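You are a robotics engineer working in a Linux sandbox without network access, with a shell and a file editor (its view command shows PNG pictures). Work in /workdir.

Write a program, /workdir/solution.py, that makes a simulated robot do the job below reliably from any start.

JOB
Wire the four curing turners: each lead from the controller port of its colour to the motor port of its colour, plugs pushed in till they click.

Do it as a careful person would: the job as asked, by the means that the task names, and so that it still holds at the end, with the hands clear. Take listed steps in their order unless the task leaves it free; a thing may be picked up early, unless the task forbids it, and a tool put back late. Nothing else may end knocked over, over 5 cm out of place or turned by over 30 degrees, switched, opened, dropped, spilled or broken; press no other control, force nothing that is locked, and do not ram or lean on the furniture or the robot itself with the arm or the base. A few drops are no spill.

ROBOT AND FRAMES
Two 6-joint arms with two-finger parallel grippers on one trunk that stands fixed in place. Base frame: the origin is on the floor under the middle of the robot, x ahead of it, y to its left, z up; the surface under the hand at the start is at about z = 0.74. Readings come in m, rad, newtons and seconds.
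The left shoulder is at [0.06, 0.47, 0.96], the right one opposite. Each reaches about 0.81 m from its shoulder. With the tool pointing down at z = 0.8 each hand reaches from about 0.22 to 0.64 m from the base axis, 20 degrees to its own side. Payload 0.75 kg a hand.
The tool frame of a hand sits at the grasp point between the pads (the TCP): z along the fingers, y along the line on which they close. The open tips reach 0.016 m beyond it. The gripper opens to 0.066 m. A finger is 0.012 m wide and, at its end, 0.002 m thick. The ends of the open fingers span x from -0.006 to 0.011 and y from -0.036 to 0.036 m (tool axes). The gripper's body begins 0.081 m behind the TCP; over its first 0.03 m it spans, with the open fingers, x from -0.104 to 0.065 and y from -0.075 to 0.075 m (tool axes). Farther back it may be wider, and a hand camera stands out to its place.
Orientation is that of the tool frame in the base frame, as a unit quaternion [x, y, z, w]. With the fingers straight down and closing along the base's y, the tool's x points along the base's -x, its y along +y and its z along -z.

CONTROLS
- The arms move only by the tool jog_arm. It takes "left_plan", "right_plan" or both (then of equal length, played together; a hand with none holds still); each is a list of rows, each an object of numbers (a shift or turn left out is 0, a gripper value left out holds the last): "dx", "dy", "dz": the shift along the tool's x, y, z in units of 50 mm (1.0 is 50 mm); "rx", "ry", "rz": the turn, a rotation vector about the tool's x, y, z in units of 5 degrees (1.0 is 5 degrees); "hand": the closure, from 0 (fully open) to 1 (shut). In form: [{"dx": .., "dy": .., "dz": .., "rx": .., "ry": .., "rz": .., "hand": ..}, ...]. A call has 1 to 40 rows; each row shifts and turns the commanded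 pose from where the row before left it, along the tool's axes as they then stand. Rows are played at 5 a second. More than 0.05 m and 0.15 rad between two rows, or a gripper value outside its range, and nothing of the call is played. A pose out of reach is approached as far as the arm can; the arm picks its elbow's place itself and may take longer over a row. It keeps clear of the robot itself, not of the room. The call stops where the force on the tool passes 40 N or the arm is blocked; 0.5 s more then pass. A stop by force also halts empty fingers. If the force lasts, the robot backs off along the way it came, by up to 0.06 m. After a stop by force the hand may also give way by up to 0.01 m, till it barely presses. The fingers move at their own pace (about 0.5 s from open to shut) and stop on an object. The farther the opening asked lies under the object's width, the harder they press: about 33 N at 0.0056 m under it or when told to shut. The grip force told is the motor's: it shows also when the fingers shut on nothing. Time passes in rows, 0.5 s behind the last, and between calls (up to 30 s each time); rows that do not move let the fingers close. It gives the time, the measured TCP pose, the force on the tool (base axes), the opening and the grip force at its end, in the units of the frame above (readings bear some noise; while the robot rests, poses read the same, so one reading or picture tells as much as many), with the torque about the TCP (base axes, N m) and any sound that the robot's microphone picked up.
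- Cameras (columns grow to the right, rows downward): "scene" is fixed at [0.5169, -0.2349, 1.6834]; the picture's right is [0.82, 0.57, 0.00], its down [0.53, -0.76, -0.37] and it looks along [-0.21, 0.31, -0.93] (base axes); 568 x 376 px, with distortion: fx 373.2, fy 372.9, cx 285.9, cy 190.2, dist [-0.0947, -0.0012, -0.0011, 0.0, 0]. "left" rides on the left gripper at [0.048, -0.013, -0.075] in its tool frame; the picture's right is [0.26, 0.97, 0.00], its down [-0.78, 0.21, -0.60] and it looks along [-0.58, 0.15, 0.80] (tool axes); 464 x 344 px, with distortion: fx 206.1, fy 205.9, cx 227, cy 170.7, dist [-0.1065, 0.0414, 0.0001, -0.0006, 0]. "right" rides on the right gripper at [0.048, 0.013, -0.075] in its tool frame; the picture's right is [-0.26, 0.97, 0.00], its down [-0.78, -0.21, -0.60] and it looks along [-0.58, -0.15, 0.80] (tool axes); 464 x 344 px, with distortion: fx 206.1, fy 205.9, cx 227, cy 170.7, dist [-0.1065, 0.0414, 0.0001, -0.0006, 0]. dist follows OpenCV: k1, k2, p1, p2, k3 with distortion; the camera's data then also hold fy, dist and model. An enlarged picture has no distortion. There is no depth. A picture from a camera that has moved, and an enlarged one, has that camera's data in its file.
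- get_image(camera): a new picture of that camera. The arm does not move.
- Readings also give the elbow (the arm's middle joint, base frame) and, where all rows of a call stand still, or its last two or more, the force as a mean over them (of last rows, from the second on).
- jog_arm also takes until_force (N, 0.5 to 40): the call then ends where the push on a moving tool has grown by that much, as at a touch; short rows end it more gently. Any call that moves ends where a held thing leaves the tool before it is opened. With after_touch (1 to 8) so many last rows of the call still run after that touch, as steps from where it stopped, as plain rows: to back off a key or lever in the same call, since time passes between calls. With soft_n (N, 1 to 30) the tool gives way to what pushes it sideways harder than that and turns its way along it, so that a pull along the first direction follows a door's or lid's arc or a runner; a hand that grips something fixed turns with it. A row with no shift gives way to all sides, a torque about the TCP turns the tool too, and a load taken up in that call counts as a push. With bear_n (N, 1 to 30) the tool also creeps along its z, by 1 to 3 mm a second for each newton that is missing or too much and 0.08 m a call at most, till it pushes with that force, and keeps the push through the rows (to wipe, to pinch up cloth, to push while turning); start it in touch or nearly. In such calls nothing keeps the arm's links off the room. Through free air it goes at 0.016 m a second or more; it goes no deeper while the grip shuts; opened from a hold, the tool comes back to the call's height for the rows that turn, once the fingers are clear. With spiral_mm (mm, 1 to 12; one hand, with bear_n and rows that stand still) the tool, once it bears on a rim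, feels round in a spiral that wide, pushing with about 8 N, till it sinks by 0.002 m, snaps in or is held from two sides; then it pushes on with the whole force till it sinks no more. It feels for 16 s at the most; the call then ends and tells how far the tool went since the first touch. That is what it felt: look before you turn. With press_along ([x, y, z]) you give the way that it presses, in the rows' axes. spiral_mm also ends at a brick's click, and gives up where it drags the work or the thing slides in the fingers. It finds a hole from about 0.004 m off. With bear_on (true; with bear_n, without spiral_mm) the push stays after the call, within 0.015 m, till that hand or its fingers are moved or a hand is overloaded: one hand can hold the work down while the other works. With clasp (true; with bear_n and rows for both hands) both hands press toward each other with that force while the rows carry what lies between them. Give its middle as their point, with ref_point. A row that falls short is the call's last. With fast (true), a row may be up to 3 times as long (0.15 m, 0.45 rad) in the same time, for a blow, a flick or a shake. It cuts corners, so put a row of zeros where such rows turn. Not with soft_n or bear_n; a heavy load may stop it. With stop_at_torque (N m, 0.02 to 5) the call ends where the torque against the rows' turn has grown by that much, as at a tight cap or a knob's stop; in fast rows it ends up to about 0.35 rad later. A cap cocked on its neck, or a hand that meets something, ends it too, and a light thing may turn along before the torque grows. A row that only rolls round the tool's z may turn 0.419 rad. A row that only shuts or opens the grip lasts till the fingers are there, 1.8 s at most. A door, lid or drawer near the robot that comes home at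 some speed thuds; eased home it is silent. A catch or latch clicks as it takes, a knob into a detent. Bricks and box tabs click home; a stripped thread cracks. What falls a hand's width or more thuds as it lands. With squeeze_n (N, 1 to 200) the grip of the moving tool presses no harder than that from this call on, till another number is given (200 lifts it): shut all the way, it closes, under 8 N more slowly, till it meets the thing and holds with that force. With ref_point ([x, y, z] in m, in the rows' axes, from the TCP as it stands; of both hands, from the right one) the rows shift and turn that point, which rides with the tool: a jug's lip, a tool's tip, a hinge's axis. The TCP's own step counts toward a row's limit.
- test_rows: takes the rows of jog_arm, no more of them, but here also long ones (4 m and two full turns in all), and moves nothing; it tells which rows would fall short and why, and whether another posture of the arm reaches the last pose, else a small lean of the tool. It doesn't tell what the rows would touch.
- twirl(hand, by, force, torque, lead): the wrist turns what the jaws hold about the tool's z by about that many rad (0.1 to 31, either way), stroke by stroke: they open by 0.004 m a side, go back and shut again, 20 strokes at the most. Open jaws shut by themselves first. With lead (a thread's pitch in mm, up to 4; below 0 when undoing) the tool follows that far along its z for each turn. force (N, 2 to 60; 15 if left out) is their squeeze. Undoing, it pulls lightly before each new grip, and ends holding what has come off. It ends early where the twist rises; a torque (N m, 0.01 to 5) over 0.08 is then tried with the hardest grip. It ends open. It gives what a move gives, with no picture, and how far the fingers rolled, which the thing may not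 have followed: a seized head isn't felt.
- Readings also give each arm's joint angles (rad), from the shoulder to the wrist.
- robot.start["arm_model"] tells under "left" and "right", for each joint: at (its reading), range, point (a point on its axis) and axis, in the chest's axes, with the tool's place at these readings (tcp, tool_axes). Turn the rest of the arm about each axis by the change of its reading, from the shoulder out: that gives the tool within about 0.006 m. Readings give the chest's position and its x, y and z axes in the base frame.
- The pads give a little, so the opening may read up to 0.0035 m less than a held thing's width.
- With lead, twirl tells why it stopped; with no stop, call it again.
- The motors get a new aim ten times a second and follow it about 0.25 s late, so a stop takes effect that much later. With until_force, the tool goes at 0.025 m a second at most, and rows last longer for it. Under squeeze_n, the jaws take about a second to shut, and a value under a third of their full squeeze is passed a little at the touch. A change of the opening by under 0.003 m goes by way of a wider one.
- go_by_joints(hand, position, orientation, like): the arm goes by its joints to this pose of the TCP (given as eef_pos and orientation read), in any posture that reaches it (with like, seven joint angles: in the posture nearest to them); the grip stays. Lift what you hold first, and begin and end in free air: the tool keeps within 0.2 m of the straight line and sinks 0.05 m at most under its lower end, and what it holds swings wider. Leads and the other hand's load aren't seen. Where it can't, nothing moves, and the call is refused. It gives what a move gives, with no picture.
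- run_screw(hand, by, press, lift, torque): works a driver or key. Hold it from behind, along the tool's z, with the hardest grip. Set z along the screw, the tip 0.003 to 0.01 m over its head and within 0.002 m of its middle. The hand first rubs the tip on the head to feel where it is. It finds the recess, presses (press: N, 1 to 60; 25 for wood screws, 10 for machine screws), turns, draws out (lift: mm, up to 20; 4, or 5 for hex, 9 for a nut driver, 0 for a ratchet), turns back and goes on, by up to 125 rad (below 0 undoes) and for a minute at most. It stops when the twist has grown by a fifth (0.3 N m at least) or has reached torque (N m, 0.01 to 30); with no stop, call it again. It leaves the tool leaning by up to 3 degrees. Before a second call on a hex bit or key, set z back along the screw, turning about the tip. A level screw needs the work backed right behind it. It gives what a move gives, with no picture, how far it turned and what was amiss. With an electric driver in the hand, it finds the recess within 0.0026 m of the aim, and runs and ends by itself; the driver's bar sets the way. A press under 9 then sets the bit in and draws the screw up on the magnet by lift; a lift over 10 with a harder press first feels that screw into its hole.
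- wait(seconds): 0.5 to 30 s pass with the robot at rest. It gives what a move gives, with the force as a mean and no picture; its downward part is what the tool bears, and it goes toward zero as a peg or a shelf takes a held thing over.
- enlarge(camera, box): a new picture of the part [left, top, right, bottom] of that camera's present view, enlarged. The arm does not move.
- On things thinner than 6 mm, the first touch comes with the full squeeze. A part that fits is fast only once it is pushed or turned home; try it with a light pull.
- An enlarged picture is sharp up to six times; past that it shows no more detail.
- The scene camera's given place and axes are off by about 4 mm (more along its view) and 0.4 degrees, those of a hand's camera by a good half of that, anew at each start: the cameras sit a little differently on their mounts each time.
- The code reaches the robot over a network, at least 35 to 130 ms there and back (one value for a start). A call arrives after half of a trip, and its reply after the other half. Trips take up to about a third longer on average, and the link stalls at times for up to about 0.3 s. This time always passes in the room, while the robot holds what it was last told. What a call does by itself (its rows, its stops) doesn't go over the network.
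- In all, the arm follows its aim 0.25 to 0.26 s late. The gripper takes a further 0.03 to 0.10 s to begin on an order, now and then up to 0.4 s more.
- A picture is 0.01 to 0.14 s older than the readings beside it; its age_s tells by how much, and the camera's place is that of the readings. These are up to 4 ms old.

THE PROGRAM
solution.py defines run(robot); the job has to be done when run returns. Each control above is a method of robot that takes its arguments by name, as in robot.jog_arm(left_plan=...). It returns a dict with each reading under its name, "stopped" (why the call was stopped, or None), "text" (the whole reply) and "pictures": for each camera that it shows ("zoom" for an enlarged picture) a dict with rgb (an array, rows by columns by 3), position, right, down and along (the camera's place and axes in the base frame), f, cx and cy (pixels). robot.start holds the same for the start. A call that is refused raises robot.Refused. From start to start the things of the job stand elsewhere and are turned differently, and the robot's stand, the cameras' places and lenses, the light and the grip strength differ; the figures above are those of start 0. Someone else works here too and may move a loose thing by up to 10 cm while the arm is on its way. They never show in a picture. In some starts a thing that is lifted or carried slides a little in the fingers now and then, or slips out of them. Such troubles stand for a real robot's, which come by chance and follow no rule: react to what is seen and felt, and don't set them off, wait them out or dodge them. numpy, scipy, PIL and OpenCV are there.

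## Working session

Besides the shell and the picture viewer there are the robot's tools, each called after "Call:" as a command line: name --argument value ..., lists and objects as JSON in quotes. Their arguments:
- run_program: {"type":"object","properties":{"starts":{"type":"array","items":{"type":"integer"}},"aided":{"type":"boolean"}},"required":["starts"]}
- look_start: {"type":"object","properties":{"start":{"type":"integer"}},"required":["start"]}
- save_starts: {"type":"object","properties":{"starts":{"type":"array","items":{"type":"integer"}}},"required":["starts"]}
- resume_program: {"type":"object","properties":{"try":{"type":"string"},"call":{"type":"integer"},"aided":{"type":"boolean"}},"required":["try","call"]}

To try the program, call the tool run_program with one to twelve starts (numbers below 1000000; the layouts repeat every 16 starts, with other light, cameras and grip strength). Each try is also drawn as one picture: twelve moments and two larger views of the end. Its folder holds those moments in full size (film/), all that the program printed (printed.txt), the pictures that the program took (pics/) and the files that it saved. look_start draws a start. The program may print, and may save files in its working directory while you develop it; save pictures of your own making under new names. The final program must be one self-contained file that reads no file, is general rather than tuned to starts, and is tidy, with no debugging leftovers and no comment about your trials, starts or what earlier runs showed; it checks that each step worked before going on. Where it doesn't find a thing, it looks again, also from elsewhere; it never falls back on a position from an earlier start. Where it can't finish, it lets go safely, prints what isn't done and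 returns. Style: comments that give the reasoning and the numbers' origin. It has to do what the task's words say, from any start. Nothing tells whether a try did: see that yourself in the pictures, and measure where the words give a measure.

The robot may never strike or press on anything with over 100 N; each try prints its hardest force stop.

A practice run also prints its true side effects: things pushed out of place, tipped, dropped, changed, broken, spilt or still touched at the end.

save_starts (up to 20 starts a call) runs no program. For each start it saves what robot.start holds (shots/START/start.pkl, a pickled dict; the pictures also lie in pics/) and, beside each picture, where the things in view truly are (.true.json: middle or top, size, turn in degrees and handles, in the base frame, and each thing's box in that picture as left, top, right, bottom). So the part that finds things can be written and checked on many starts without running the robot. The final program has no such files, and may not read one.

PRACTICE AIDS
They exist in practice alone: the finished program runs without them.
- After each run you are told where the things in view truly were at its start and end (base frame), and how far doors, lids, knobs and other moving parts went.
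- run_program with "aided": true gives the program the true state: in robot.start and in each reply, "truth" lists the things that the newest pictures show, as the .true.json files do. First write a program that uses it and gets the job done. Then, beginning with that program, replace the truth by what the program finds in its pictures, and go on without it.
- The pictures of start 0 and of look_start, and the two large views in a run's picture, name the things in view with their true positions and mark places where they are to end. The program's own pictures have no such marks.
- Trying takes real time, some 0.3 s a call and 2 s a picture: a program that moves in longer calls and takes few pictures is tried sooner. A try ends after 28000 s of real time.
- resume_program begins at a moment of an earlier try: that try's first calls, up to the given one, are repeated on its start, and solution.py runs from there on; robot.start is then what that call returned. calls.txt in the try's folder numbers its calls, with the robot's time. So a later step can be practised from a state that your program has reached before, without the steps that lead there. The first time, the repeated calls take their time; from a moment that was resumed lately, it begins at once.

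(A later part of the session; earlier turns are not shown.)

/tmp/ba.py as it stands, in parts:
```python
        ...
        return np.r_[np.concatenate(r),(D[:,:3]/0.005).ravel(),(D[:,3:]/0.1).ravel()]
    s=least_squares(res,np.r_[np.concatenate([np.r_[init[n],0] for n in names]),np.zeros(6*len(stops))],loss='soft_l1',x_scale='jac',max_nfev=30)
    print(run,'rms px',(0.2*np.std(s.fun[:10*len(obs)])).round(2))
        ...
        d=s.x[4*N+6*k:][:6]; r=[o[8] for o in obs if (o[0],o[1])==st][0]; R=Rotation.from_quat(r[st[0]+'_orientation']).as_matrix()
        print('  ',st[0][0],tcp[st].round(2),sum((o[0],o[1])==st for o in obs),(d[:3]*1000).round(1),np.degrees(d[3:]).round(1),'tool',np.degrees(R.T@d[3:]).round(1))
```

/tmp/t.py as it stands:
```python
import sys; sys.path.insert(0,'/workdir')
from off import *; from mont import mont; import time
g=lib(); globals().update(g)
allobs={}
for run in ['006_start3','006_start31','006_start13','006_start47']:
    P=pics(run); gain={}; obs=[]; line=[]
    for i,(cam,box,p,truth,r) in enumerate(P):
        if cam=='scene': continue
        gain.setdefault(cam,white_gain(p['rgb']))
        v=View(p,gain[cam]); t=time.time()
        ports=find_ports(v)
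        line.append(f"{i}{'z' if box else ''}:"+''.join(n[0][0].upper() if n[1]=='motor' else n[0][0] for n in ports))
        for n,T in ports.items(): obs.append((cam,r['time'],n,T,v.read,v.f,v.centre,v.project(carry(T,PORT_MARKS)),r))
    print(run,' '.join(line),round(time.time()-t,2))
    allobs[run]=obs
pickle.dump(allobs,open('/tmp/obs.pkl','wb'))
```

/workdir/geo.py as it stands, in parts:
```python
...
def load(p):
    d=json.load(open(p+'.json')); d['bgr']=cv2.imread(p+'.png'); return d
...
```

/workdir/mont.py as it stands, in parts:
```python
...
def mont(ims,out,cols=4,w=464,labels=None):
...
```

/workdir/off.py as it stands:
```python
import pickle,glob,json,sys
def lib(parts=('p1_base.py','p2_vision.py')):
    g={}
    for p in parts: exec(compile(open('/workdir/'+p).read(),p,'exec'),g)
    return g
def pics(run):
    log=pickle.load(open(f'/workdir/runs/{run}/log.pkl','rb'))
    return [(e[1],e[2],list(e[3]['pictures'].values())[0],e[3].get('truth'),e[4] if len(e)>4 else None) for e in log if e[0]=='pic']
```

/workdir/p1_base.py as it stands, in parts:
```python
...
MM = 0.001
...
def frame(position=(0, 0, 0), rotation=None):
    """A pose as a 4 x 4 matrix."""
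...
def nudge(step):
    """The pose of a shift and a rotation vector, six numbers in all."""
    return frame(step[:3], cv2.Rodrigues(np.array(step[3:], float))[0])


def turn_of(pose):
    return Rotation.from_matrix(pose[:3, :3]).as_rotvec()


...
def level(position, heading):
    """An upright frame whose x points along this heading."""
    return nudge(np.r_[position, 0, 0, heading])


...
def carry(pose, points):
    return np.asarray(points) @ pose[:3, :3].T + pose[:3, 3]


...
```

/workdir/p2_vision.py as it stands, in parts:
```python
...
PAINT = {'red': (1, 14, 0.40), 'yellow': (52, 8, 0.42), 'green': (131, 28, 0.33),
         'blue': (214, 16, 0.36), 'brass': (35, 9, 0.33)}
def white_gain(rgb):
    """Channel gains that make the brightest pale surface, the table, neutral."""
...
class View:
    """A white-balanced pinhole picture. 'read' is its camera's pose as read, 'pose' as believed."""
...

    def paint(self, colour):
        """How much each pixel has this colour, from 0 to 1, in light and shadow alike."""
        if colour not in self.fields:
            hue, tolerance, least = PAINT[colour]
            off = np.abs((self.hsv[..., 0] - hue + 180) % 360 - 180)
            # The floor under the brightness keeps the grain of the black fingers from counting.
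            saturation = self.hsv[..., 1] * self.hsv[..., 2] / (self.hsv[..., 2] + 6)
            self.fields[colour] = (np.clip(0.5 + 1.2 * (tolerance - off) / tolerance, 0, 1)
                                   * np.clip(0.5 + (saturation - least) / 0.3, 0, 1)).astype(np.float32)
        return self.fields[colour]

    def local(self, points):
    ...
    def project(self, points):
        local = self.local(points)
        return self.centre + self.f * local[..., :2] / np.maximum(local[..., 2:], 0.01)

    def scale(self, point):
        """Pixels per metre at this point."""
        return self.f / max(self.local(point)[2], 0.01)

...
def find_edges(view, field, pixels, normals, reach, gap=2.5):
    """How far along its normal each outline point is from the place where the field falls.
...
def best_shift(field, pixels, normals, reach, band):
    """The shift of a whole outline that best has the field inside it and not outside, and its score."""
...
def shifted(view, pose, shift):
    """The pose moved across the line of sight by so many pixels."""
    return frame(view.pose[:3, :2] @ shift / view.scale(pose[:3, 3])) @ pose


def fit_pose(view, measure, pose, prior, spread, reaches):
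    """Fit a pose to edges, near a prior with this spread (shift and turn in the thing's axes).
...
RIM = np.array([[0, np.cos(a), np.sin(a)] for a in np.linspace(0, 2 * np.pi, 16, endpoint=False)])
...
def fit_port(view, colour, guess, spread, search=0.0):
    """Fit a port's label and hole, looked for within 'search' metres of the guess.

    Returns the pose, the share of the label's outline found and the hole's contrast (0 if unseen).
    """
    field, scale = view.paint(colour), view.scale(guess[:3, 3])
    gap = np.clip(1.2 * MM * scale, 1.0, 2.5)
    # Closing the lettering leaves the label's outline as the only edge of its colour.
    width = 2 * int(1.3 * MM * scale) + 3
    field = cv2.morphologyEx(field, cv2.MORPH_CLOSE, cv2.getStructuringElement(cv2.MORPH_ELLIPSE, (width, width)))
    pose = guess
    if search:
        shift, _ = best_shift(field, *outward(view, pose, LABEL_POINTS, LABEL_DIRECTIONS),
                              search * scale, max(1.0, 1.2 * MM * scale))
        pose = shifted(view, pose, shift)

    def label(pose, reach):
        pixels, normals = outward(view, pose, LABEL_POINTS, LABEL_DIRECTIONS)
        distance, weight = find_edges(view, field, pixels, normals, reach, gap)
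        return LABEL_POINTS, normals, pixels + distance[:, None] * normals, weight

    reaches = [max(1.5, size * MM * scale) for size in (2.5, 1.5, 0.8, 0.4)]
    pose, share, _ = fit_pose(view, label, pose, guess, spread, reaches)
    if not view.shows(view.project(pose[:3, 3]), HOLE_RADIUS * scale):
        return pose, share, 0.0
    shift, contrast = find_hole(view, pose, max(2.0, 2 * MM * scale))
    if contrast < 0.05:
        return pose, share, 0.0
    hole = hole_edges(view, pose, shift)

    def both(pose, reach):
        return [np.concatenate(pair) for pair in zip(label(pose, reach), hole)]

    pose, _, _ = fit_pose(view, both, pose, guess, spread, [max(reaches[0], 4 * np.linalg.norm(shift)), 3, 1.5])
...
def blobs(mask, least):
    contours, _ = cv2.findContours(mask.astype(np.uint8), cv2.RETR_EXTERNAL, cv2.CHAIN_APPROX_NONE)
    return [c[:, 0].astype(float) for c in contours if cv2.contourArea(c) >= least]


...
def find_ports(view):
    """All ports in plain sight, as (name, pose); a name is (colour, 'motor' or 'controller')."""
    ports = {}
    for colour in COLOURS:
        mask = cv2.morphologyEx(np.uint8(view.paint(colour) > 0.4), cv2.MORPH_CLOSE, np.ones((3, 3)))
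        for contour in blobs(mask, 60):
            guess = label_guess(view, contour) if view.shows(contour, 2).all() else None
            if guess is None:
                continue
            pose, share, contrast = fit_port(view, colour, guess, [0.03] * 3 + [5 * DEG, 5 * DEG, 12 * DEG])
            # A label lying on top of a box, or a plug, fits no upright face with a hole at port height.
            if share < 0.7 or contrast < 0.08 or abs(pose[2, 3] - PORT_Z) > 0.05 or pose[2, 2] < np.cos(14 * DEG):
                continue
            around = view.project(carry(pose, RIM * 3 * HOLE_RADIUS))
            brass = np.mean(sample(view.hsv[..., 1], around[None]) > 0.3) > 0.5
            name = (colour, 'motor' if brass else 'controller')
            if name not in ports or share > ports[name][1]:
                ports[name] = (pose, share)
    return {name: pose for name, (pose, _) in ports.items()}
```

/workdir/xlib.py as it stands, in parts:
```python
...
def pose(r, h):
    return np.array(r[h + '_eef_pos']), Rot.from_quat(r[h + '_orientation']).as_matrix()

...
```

View /workdir/v/a.png

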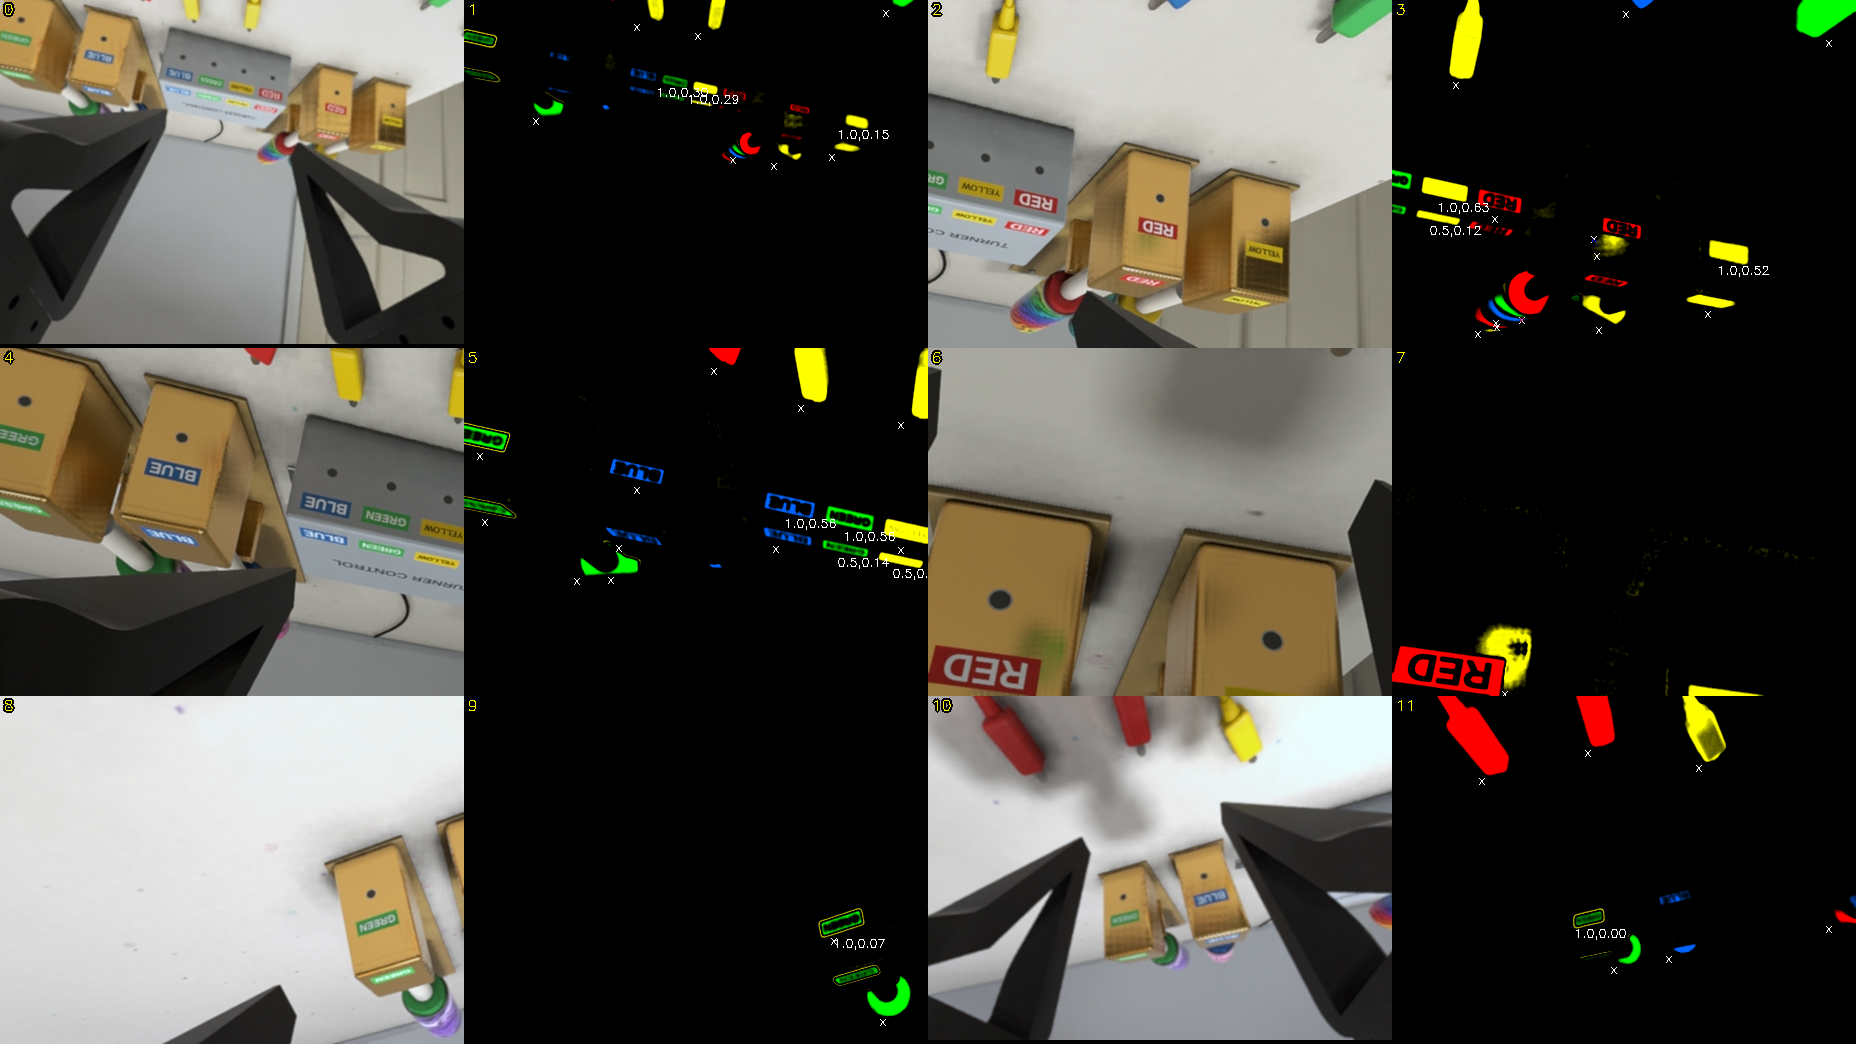

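```bash
cd /workdir; python3 - <<'EOF'
s=open('p2_vision.py').read()
s=s.replace('''    def paint(self, colour):
        """How much each pixel has this colour, from 0 to 1, in light and shadow alike."""
        if colour not in self.fields:
            hue, tolerance, least = PAINT[colour]
''','''    def paint(self, colour, pale=False):
        """How much each pixel has this colour, from 0 to 1, in light and shadow alike."""
        if (colour, pale) not in self.fields:
            hue, tolerance, least = PAINT[colour]
            least *= 0.58 if pale else 1
''').replace('''            self.fields[colour] = (np.clip(0.5 + 1.2 * (tolerance - off) / tolerance, 0, 1)
                                   * np.clip(0.5 + (saturation - least) / 0.3, 0, 1)).astype(np.float32)
        return self.fields[colour]
''','''            self.fields[colour, pale] = np.float32(np.clip(0.5 + 1.2 * (tolerance - off) / tolerance, 0, 1)
                                                   * np.clip(0.5 + 1.4 * (saturation - least) / least, 0, 1))
        return self.fields[colour, pale]

    def label_paint(self, colour, width):
        """The same with a label's lettering, up to this many pixels wide, filled in."""
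        if colour == 'yellow':
            # Green blurs into brass by way of yellow; such fringes are thin.
            field = cv2.morphologyEx(self.paint(colour), cv2.MORPH_OPEN, np.ones((3, 3)))
        else:
            # White lettering makes a blurred label paler.
            field = self.paint(colour, pale=True)
        return cv2.morphologyEx(field, cv2.MORPH_CLOSE, cv2.getStructuringElement(cv2.MORPH_ELLIPSE, (width, width)))
''').replace('''    field, scale = view.paint(colour), view.scale(guess[:3, 3])
    gap = np.clip(1.2 * MM * scale, 1.0, 2.5)
    # Closing the lettering leaves the label's outline as the only edge of its colour.
    width = 2 * int(1.3 * MM * scale) + 3
    field = cv2.morphologyEx(field, cv2.MORPH_CLOSE, cv2.getStructuringElement(cv2.MORPH_ELLIPSE, (width, width)))
''','''    scale = view.scale(guess[:3, 3])
    field = view.label_paint(colour, 2 * int(1.3 * MM * scale) + 3)
    gap = np.clip(1.2 * MM * scale, 1.0, 2.5)
''').replace('''        mask = cv2.morphologyEx(np.uint8(view.paint(colour) > 0.4), cv2.MORPH_CLOSE, np.ones((3, 3)))
        for contour in blobs(mask, 60):''','''        for contour in blobs(view.label_paint(colour, 7) > 0.45, 60):''').replace("max(2.0, 2 * MM * scale))","max(3.0, 2.5 * MM * scale))")
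open('p2_vision.py','w').write(s)
EOF
python3 /tmp/t.py; sed -i "s/,loss='soft_l1',x_scale='jac',max_nfev=30)/,x_scale='jac',method='lm');s=least_squares(res,s.x,x_scale='jac',loss='soft_l1',max_nfev=20)/; s/,'tool',np.degrees(R.T@d\[3:\]).round(1))/)/" /tmp/ba.py; python3 /tmp/ba.py
```

```text
006_start3 1:RY 2z:Rr 3z: 4:RrYygb 5z:rygbB 6z:RrY 7:RY 8:ryg 9z:ry 10:R 11z: 12:Y 13z: 14:Rr 15z: 16:rygb 17z: 18:yGgb 19z:G 20z:ygBb 21:rRygb 22z:GgBb 23z:rRy 24:gb 25:gBb 26z: 27:GB 28z: 29:G 30z: 31:GB 32z: 33:gBb 34z: 0.02
006_start31 1:RrYyg 2z:Rryg 3z:Y 4:RrYygbB 5z:gbB 6z:rYy 7:r 8:ry 9z:r 10:RY 11z:R 12:Y 13z: 14:RY 15z: 16:rygb 17z: 18:GB 19z: 20z:GBb 21:ryGgBb 22z:GB 23z:rRygb 24: 25:ygb 26z: 27:GB 28z: 29:G 30z: 31:GB 32z: 33:gb 34z: 0.03
006_start13 1:RrYygb 2z:Rrygb 3z:RY 4:RrYygGbB 5z:GbB 6z:RrYyg 7:Rryg 8:r 9z: 10: 11z: 12: 13z: 14: 15z: 16:R 17z: 18:B 19z: 20z:GBb 21:rygBb 22z:GB 23z:rygb 24:GB 25:ygb 26z:ygb 27:Bb 28z:B 29:GB 30z:G 31:Bb 32z: 33:Bb 34z: 0.03
006_start47 1:RrYyg 2z:Rryg 3z:Y 4:RrYygbB 5z:gbB 6z:RrYy 7:r 8:rYy 9z:r 10:RY 11z: 12:Y 13z: 14:RY 15z: 16:rygb 17z: 18:B 19z: 20z:GBb 21:rRygBb 22z:GB 23z:rRygb 24: 25:ygb 26z: 27:GB 28z: 29:G 30z: 31:GB 32z: 33:gb 34z: 0.02
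006_start3 rms px 0.96
   bc(0.5232,-0.0818,0.7803,2.5) bm(0.5290,-0.1783,0.7793,2.6) gc(0.5212,-0.0416,0.7804,2.5) gm(0.5377,-0.2729,0.7761,5.5) rc(0.5180,0.0389,0.7803,2.5) rm(0.5136,0.1347,0.7803,2.1) yc(0.5195,-0.0014,0.7804,2.3) ym(0.5085,0.2247,0.7810,3.5)
   l [0.36 0.22 0.93] 4 [ 0.2 -2.4  9.1] [ 1.9 -2.7  2.1]
   l [0.36 0.02 0.93] 14 [ 7.  -3.6  9.6] [ 1.7 -2.8  3. ]
   l [0.4  0.12 0.95] 2 [-0.7 49.4  0.6] [  4.3   6.5 -18.3]
   l [ 0.4  -0.    0.83] 5 [7.4 1.3 4.7] [ 2.8 -1.   2.9]
   l [0.4  0.12 0.82] 1 [-2.1  3.8  4.8] [ 2.7 -1.4  0.8]
   l [0.4  0.2  0.82] 1 [1.  3.1 3.5] [ 2.6 -0.3  1.3]
   l [0.43 0.13 0.8 ] 2 [-2.2  2.5 -0. ] [ 3.3 -0.3  1.8]
   l [0.43 0.04 0.8 ] 4 [ 0.5  2.2 -1.2] [ 3.3 -0.5  2.3]
   r [ 0.36 -0.22  0.93] 9 [ -2.2 -10.   -3.1] [ 0.8  3.2 -0. ]
   r [ 0.36 -0.02  0.93] 12 [-2.8 -9.7 -8. ] [0.9 3.9 1.9]
   r [ 0.4  -0.12  0.95] 2 [-10.2  78.9  -3.4] [ -1.5   2.5 -23.5]
   r [ 0.4  -0.08  0.84] 3 [ 2.1 -1.9 -3.8] [ 1.9  2.3 -0.2]
   r [ 0.4  -0.2   0.83] 2 [ 0.2 -3.5 -1.3] [ 2.5  0.9 -1. ]
   r [ 0.4  -0.29  0.83] 1 [-5.7  3.8  0.4] [ 2.8 -0.8 -6.8]
   r [ 0.37 -0.2   0.8 ] 2 [ 2.1 -4.4 -2.3] [ 3.   1.6 -1.3]
   r [ 0.4  -0.14  0.8 ] 3 [ 4.4 -2.4 -2.6] [ 2.9 -0.8 -1. ]
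006_start31 rms px 0.45
   bc(0.5196,-0.0288,0.7787,0.2) bm(0.5194,-0.1247,0.7789,0.0) gc(0.5192,0.0115,0.7789,-0.1) gm(0.5194,-0.2159,0.7789,0.3) rc(0.5196,0.0921,0.7787,0.1) rm(0.5205,0.1880,0.7780,0.0) yc(0.5195,0.0517,0.7787,0.2) ym(0.5202,0.2789,0.7781,1.0)
   l [0.36 0.22 0.94] 10 [-2.4  5.9  3.7] [ 2.4 -0.4 -2.2]
   l [0.36 0.02 0.93] 13 [-2.3  4.5  4.9] [ 2.3  0.1 -2.2]
   l [0.4  0.12 0.95] 1 [-26.4  -1.3 -22. ] [ 2.2 -4.5 -1.4]
   l [0.4  0.09 0.84] 3 [-0.6  3.2  5.3] [ 1.8  1.3 -2.5]
   l [0.4  0.21 0.83] 3 [-0.8  4.8  3.6] [ 1.9  0.9 -2.8]
   l [0.4  0.29 0.83] 1 [3.5 4.8 2.9] [ 2.1  1.4 -2.3]
   l [0.39 0.19 0.8 ] 2 [-5.2  4.8 -1.9] [ 1.3 -2.1 -2.7]
   l [0.4  0.12 0.8 ] 4 [-2.6  6.8 -0.7] [ 1.3 -1.5 -3.7]
   r [ 0.36 -0.22  0.94] 5 [ 2.1 -7.5 -0.4] [ 1.4  1.8 -4.4]
   r [ 0.36 -0.02  0.93] 13 [ 5.4 -5.1 -2.7] [ 1.2  2.3 -3.7]
   r [0.4  0.01 0.83] 3 [ 4.8 -4.8 -2.1] [ 1.3  2.7 -2.7]
   r [ 0.4  -0.11  0.82] 2 [ 1.2 -7.2  0.5] [ 1.4  2.9 -3. ]
   r [ 0.4  -0.19  0.83] 1 [-1.2 -4.4 -0.2] [ 1.   1.5 -4.9]
   r [ 0.46 -0.07  0.8 ] 2 [ 1.  -3.7 -2.7] [ 1.1  1.6 -3.4]
   r [ 0.47 -0.03  0.8 ] 2 [ 5.1 -1.5 -1.3] [ 1.   4.2 -4.2]
006_start13 rms px 0.9
   bc(0.5255,0.0103,0.7731,-1.4) bm(0.5236,-0.0856,0.7731,-1.2) gc(0.5262,0.0506,0.7733,-1.3) gm(0.5219,-0.1766,0.7729,-1.1) rc(0.5277,0.1311,0.7735,-1.3) rm(0.5295,0.2265,0.7737,-1.6) yc(0.5270,0.0909,0.7733,-1.3) ym(0.5265,0.3113,0.7763,-0.2)
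   l [0.36 0.22 0.93] 13 [-3.7 -5.1 -7.4] [-2.6  1.3 -1. ]
   l [0.36 0.02 0.93] 16 [-6.5 -7.  -7.1] [-2.5  1.2 -1.2]
   l [0.4  0.12 0.94] 4 [ 2.3 -5.7  0.2] [-2.3 -0.8  0.2]
   l [0.4  0.18 0.83] 1 [ 1.  -5.1 -1.4] [-3.   0.9 -0.4]
   l [0.42 0.23 0.79] 1 [ 1.6 -9.9  2.7] [-2.7  1.2  2.7]
   r [ 0.36 -0.22  0.94] 4 [-2.5 16.2  6.1] [-1.1 -3.8  1.8]
   r [ 0.36 -0.02  0.93] 11 [-0.1 15.8  7.9] [-0.2 -4.7  0.7]
   r [ 0.4  -0.12  0.95] 2 [  8.4  -6.7 -18.5] [-2.1  4.6  1.1]
   r [0.4  0.07 0.87] 6 [ 0.5 -1.2 -1.6] [-2.1 -4.  -2.8]
   r [ 0.4  -0.05  0.84] 3 [0.1 7.  1.4] [-1.8 -4.2  1.2]
   r [ 0.4  -0.13  0.84] 3 [-0.4  5.4  0.9] [-1.6 -3.3  2.5]
   r [ 0.46 -0.03  0.81] 2 [-2.  11.4  1.3] [-5.1 -3.4 -4.5]
   r [0.44 0.02 0.83] 2 [2.4 3.2 2. ] [-2.5 -4.4 -2.3]
006_start47 rms px 2.26
   bc(0.5218,-0.0241,0.7788,0.8) bm(0.5206,-0.1218,0.7804,0.0) gc(0.5215,0.0166,0.7785,1.3) gm(0.5194,-0.2141,0.7821,0.9) rc(0.5181,0.0969,0.7794,3.7) rm(0.5218,0.1940,0.7762,0.3) yc(0.5201,0.0570,0.7789,1.6) ym(0.5313,0.2931,0.7704,4.4)
   l [0.36 0.22 0.93] 10 [-21.6  -0.4  -0.6] [ 3.9 -3.9  1.6]
   l [0.36 0.02 0.93] 14 [-8.9 16.  -2.2] [ 1.3 -3.1 -2.7]
   l [0.4  0.12 0.95] 1 [-21.2 -14.6 -19.5] [ 1.7 -2.3  7.4]
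   l [0.4  0.09 0.84] 4 [ 37.5 -39.4  25.5] [-0.1 19.7 28.5]
   l [0.4  0.21 0.83] 2 [-5.   8.3  0.7] [ 1.  -0.7 -0.1]
   l [0.4  0.29 0.83] 1 [13.8  9.  -6. ] [2.8 1.  3.3]
   l [0.39 0.19 0.8 ] 2 [-2.   5.3  4.7] [0.5 1.8 0.3]
   l [0.4  0.12 0.8 ] 4 [0.5 7.8 2.8] [ 1.5  0.5 -1.9]
   r [ 0.36 -0.22  0.94] 4 [ 0.3 -2.1  4.5] [ 0.6  1.9 -4.5]
   r [ 0.36 -0.02  0.93] 13 [ 0.2  4.4 -4.2] [ 0.1  0.7 -4.2]
   r [0.4  0.01 0.83] 3 [ 4.7  0.  -4.2] [ 1.   1.4 -1.9]
   r [ 0.4  -0.11  0.83] 2 [ 0.6  2.7 -0.6] [-0.1  1.2 -5.1]
   r [ 0.4  -0.19  0.83] 1 [-6.8 -2.8  2.9] [ 0.6  0.6 -3.5]
   r [ 0.46 -0.07  0.8 ] 2 [ 2.2  2.5 -1.7] [ 0.3  1.1 -4. ]
   r [ 0.47 -0.03  0.8 ] 2 [ 5.8  2.2 -2.9] [ 1.4  1.5 -1.8]
```

```bash
cd /workdir
cat > /tmp/t3.py <<'EOF'
import sys; sys.path.insert(0,'/workdir')
from off import *; from mont import mont; import time
g=lib(); globals().update(g); np.set_printoptions(suppress=True,linewidth=200)
def parts(L,r,bl,b0,b1,H=15):
    d=np.array([[np.cos(a)*np.cos(e),np.sin(a)*np.cos(e),np.sin(e)] for a in np.radians([0,22.5,45,67.5,90]) for e in np.radians([0,22.5,45,67.5,90])])
    body=np.vstack([(np.array([L/2-r,7.5-r,H/2-r])+r*d)*[i,j,k] for i in(-1,1) for j in(-1,1) for k in(-1,1)])
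    ring=np.array([[0,np.cos(a),np.sin(a)] for a in np.linspace(0,2*np.pi,24,endpoint=False)])
    boot=np.vstack([ring*b0+[-L/2,0,0],ring*b1+[-L/2-bl,0,0]])
    return body*MM,boot*MM
def outline(view,pose,P):
    hulls=[];out=[]
    for p in P:
        uv=np.float32(view.project(carry(pose,p))); i=cv2.convexHull(uv,returnPoints=False)[:,0]; hulls.append((i,uv[i]))
    for k,(p,(i,uv)) in enumerate(zip(P,hulls)):
        e=np.roll(uv,-1,0)-uv; l=np.linalg.norm(e,axis=1); cum=np.r_[0,np.cumsum(l)]
        s=np.linspace(0,cum[-1],(80,40)[k],endpoint=False); j=np.searchsorted(cum,s,'right')-1; t=((s-cum[j])/l[j])[:,None]
        q=uv[j]+t*e[j]; n=e[j][:,::-1]*[1,-1]/l[j][:,None]
        keep=np.array([cv2.pointPolygonTest(hulls[1-k][1],tuple(map(float,a)),True)<-2 for a in q])
        if k==1: keep&=(np.abs(p[i[j],0]-p[i[(j+1)%len(i)],0])>1e-3)|(np.abs(n@((view.project(pose[:3,3])-q.mean(0))/np.linalg.norm(view.project(pose[:3,3])-q.mean(0))))<0.8)
        out+= [(k,a,b,c[0],d) for a,b,c,d in zip(i[j][keep],i[(j+1)%len(i)][keep],t[keep],n[keep])]
    return out
def pts(o,P): return np.array([P[k][a]*(1-t)+P[k][b]*t for k,a,b,t,n in o])
data=[]
for run in ['006_start3','006_start31','006_start13','006_start47']:
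    Pp=pics(run); gain={}
    for i,(cam,box,p,truth,r) in enumerate(Pp):
        if cam=='scene': continue
        gain.setdefault(cam,white_gain(p['rgb']))
        if i not in (15,17,32,34): continue
        v=View(p,gain[cam])
        t=min([t for t in truth if 'plug' in t['name']],key=lambda t:np.linalg.norm(np.array(t['centre'][:2])-r[cam+'_eef_pos'][:2]))
        data.append([v,t['name'].split()[0],level(t['centre'],np.radians(t['yaw']+90))])
dims=np.array([28,2,12,4.5,3.3,15]); good=[]
for it in range(3):
    P=parts(*dims); M=[]; ims=[]
    for d in data:
        v,c,T=d
        def measure(pose,reach):
            o=outline(v,pose,P); X=pts(o,P); n=np.array([a[4] for a in o]); uv=v.project(carry(pose,X))
            dist,w=find_edges(v,v.paint(c),uv,n,reach); measure.o=o
            return X,n,uv+dist[:,None]*n,w
        if it==0:
            o=outline(v,T,P); sh,_=best_shift(v.paint(c),v.project(carry(T,pts(o,P))),np.array([a[4] for a in o]),90,6); T=shifted(v,T,sh)
        T,share,cov=fit_pose(v,measure,T,T,[.01]*3+[.05]*3,[12,8,5,4,4]); d[2]=T
        m=measure(T,4)
        if share>0.35: M.append((v,T,measure.o,m))
        im=np.clip(v.rgb[:,:,::-1],0,255).astype(np.uint8).copy()
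        for u in v.project(carry(T,m[0])): cv2.circle(im,tuple(np.int_(np.rint(u))),1,(255,0,255),-1)
        for xx in (dims[0]/2+8,dims[0]/2+10):
          for u in v.project(carry(T,(RIM*2.75+[xx,0,0])*MM)): cv2.circle(im,tuple(np.int_(np.rint(u))),0,(255,255,0),-1)
        ims.append(im)
    def res(x):
        P=parts(*x[:6]); return np.concatenate([np.r_[np.sum((v.project(carry(T@nudge(x[6+6*k:][:6]),pts(o,P)))-m[2])*m[1],1)*m[3]] for k,(v,T,o,m) in enumerate(M)]+[[(x[5]-15)*100]])
    s=least_squares(res,np.r_[dims,np.zeros(6*len(M))],loss='soft_l1',f_scale=0.4,x_scale='jac',max_nfev=12)
    dims=s.x[:6]; print(len(M),dims.round(2),np.median(np.abs(s.fun)).round(2))
for v,T,o,m in M[:16]: print((T[:3,3]).round(4),np.degrees(turn_of(T)).round(1),end=' | ')
mont(ims[:8],'v/a.png',4,464)
EOF
time python3 /tmp/t3.py
```

```text
16 [30.3   2.8  10.68  4.8   3.09 15.  ] 0.26
16 [30.69  2.83 10.45  4.65  3.02 15.  ] 0.26
16 [30.71  2.86 10.39  4.64  3.01 15.  ] 0.25
[0.4365 0.12   0.7465] [ -3.1  -0.6 -17.6] | [0.4324 0.032  0.7481] [ -3.   -0.2 -30.1] | [ 0.378  -0.1966  0.7487] [-2.   0.4 -3.8] | [ 0.4085 -0.1383  0.7453] [-5.2  0.  26.5] | [0.3961 0.1933 0.7411] [ 2.6 -3.3 -2.5] | [0.4059 0.111  0.7417] [ -1.9  -0.8 -20.8] | [ 0.4642 -0.0639  0.7466] [ -1.5  -1.  -24.3] | [ 0.4713 -0.0209  0.7472] [-1.6  0.   9.7] | [0.4663 0.2976 0.7414] [ 5.9  0.7 26.7] | [0.4341 0.2359 0.7388] [ 6.9 -2.3 -5.2] | [ 0.4671 -0.0106  0.7389] [0.6 0.9 1.6] | [0.439  0.0435 0.7391] [ -0.4   1.7 -20.1] | [0.3935 0.1913 0.7424] [-0.8 -2.1 -2.9] | [0.4036 0.1103 0.742 ] [ -1.3  -2.2 -20.8] | [ 0.4637 -0.0654  0.747 ] [  0.8  -0.1 -24.3] | [ 0.4709 -0.0216  0.7477] [-2.1  0.9  9.8] | 
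real	0m55.858s
user	0m55.830s
sys	0m0.596s
```

View /workdir/v/a.png

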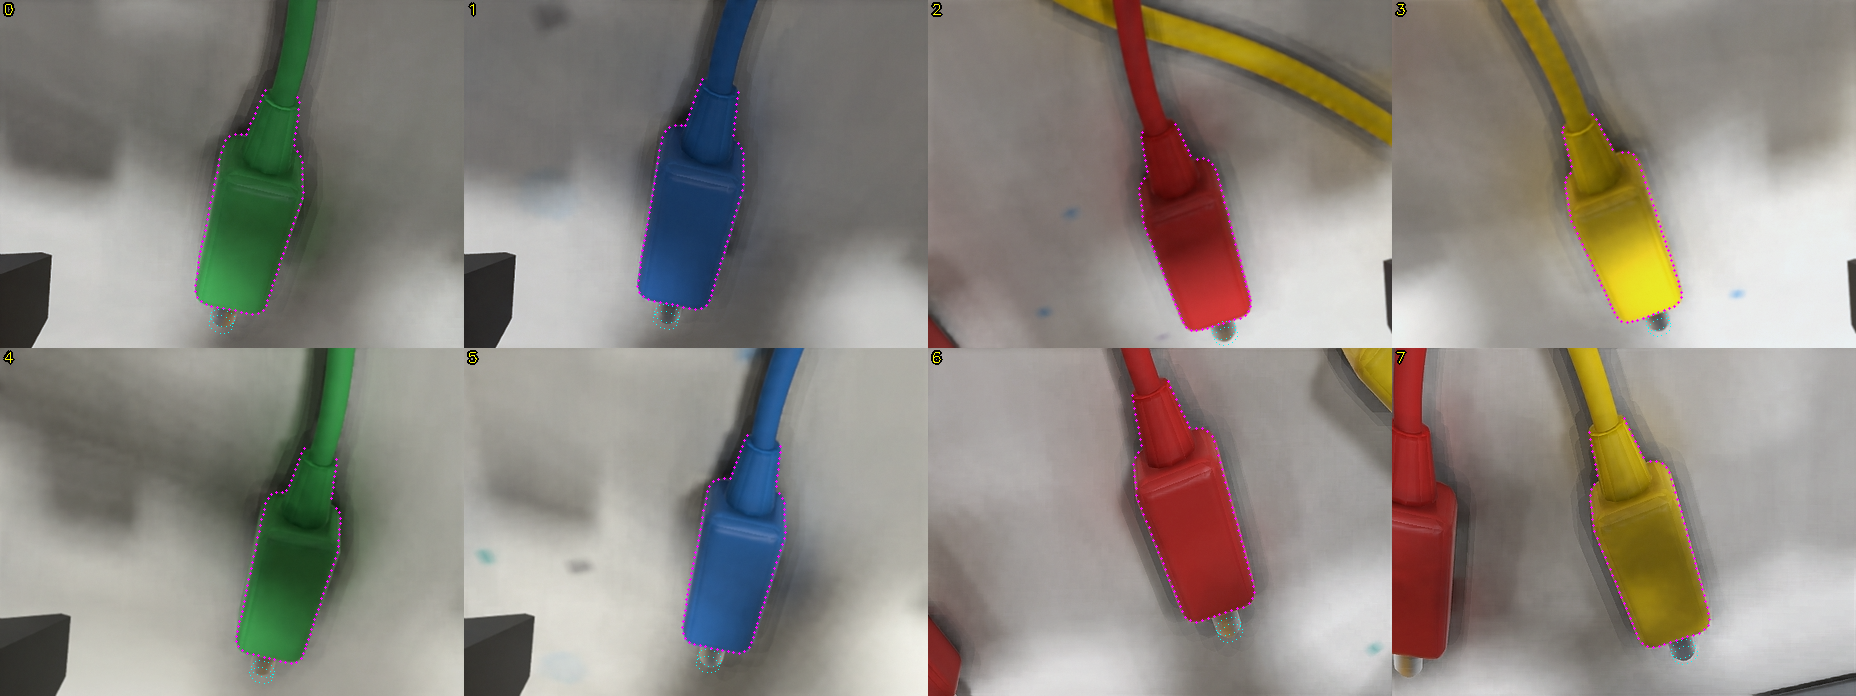

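```bash
cd /workdir
cat > /tmp/j.py <<'EOF'
import sys; sys.path.insert(0,'/workdir')
from off import *
g=lib(); globals().update(g); np.set_printoptions(suppress=True,linewidth=200)
def jac(model,q):
    T=np.eye(4); cols=[]
    for i in range(7):
        a=np.array(model['axis'][i]); p=np.array(model['point'][i])
        if not a.any(): continue
        cols.append((T[:3,:3]@a,carry(T,p)))
        T=T@frame(p)@nudge(np.r_[0,0,0,a*(q[i]-model['at'][i])])@frame(-p)
    tcp=carry(T,model['tcp'])
    return np.array([np.r_[np.cross(a,tcp-p),a] for a,p in cols]).T
for run,s in [('003_start0',0),('006_start13',13)]:
    M=pickle.load(open(f'shots/{s}/start.pkl','rb'))['arm_model']; prev={}
    for e in pickle.load(open(f'runs/{run}/log.pkl','rb')):
        if e[0]!='go': continue
        _,h,p,R,r=e; q=np.array(r[h+'_joint angles']); J=jac(M[h],q)
        d=np.r_[p-r[h+'_eef_pos'],Rotation.from_matrix(R@Rotation.from_quat(r[h+'_orientation']).as_matrix().T).as_rotvec()]
        q=np.delete(q,2)
        print(h[0],'lag',np.int_(np.rint(np.linalg.solve(J,d)*1000)),'dq',np.int_(np.rint((q-prev.get(h,q))*1000)),r[h+'_force']); prev[h]=q
EOF
python3 /tmp/j.py
```

```text
r lag [ -1 -14  10 -10  -4   7] dq [0 0 0 0 0 0] [6.6, 8.5, -1.2]
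r lag [ -2 -14   8   0  -4  -1] dq [  0  -2   1 -11   0   9] [6.7, 8.3, -0.9]
r lag [ -2 -13   7   1  -4  -1] dq [0 0 0 0 0 0] [5.7, 7.4, -1.6]
r lag [-7 12 -9 -2 -5  0] dq [ -37  274 -101  -80 -171   82] [-6.0, -7.3, 2.8]
r lag [-5  8 -3 -5 -4  4] dq [ 0  4 -7 -2 -4  0] [-6.3, -6.7, 3.0]
r lag [-4  6 -5 -2 -3  2] dq [ 0  3 -2  0  0  2] [-6.8, -7.4, 2.8]
r lag [-3  8 -6  1 -2 -1] dq [ 0  0 -3  0  4  0] [-5.8, -6.9, 2.8]
r lag [-1  8 -7  2 -1 -2] dq [ 0  4 -2  0  2  2] [-5.6, -7.6, 3.3]
r lag [ 0  8 -8  2  1 -2] dq [ 0  1 -5  0  1  0] [-4.9, -7.3, 1.8]
r lag [ 1  5 -5  2  0 -3] dq [ 0  2 -4  0  2  0] [-6.7, -8.1, 2.1]
r lag [ 1  3 -4  1 -1 -4] dq [0 0 0 2 4 0] [-4.5, -5.9, 1.4]
r lag [ 0  1 -4  3  0 -6] dq [0 0 0 0 0 0] [-4.7, -6.1, 1.6]
r lag [ 0 -2 -4  2 -3 -8] dq [0 0 0 2 5 0] [-2.8, -4.1, -0.3]
r lag [ -1  -4   0   2  -5 -12] dq [ 0  0 -3  3  3  0] [-4.2, -5.7, -0.7]
r lag [  0   8 -10   4  -4 -10] dq [ 147  314 -611   95  318  -35] [-8.3, -12.8, 1.8]
r lag [-10 -13  12   5  -1 -15] dq [-101 -865  918    5  -96  -79] [4.5, 7.7, 0.1]
l lag [ 7  3 16 -8 -5  6] dq [0 0 0 0 0 0] [1.6, -0.3, 3.7]
l lag [  8   5 -13   6   6  -3] dq [ 178  262 -483  117  274  -14] [-6.6, 10.1, 2.2]
l lag [ -7 -10  12   4   0  -4] dq [0 0 0 0 0 0] [5.5, -5.9, 2.2]
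r lag [-3  2  4 -8  1 -5] dq [0 0 0 0 0 0] [6.3, 3.1, 0.8]
l lag [ 6  5  3  9 -4 -7] dq [  464   237   213 -1097  -609  1270] [0.8, 1.5, 3.6]
l lag [  5  -2  -5  13  -3 -11] dq [ 229  522 -779  212  312 -148] [-2.7, 10.5, 0.8]
l lag [ -4  -6 -16  11   8 -12] dq [-396  -80 -120  813  260 -801] [-4.6, 2.9, -4.3]
l lag [ 6  2  8 11 -4 -6] dq [  15  -59  584 -522 -701  457] [3.3, -0.2, 4.1]
l lag [ -7 -18  12   9  -4 -20] dq [-246 -170  318  -63 -212 -127] [5.7, -5.8, -4.9]
l lag [-14 -11  16  -9 -10  -6] dq [-253  -97  136  114 -125 -334] [5.7, -4.0, -5.5]
l lag [  2  10   0  -5 -11  11] dq [ 227  345 -478   43  394  594] [-6.1, 5.3, 3.1]
l lag [  5 -19  12   7   0 -13] dq [ 107  -26   91   46 -194 -437] [6.1, -5.1, -5.2]
l lag [-15 -11  -8   2  11 -13] dq [-138 -672   54  455  864 -464] [-0.8, -0.7, -4.6]
r lag [ 3  9  6  1 -3 -7] dq [  471   246   202 -1096  -609  1265] [2.0, 0.6, 4.4]
r lag [  3  -2  -1   6  -2 -11] dq [ 227  525 -780  206  316 -141] [-3.8, -11.2, -0.2]
r lag [ -1   9 -21   4   6 -13] dq [-402  -94 -112  811  258 -803] [-5.9, -6.9, -2.5]
r lag [   32   748 -1365   -26   600  -193] dq [  290   751 -1064  -281   163   269] [-11.4, -23.0, 11.7]
r lag [ 39  64 -83 -55   2  70] dq [-103 -514 1099  -63 -538  109] [8.1, 11.4, -3.7]
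r lag [ 49  58 -52 -76 -12  94] dq [-106 -202  361  -42 -187   -7] [6.0, 8.7, -3.7]
r lag [  36  105 -143  -42   23   44] dq [   0  405 -680  187  273 -246] [-10.4, -11.7, 1.2]
r lag [  44  461 -794  -40  354  -27] dq [  96  307 -676  -29  466  372] [-19.7, -30.4, 8.6]
r lag [ 192   -8  110  -56 -113  216] dq [ -669 -1436  1564   356   -35 -1045] [6.8, 3.0, 1.9]
```

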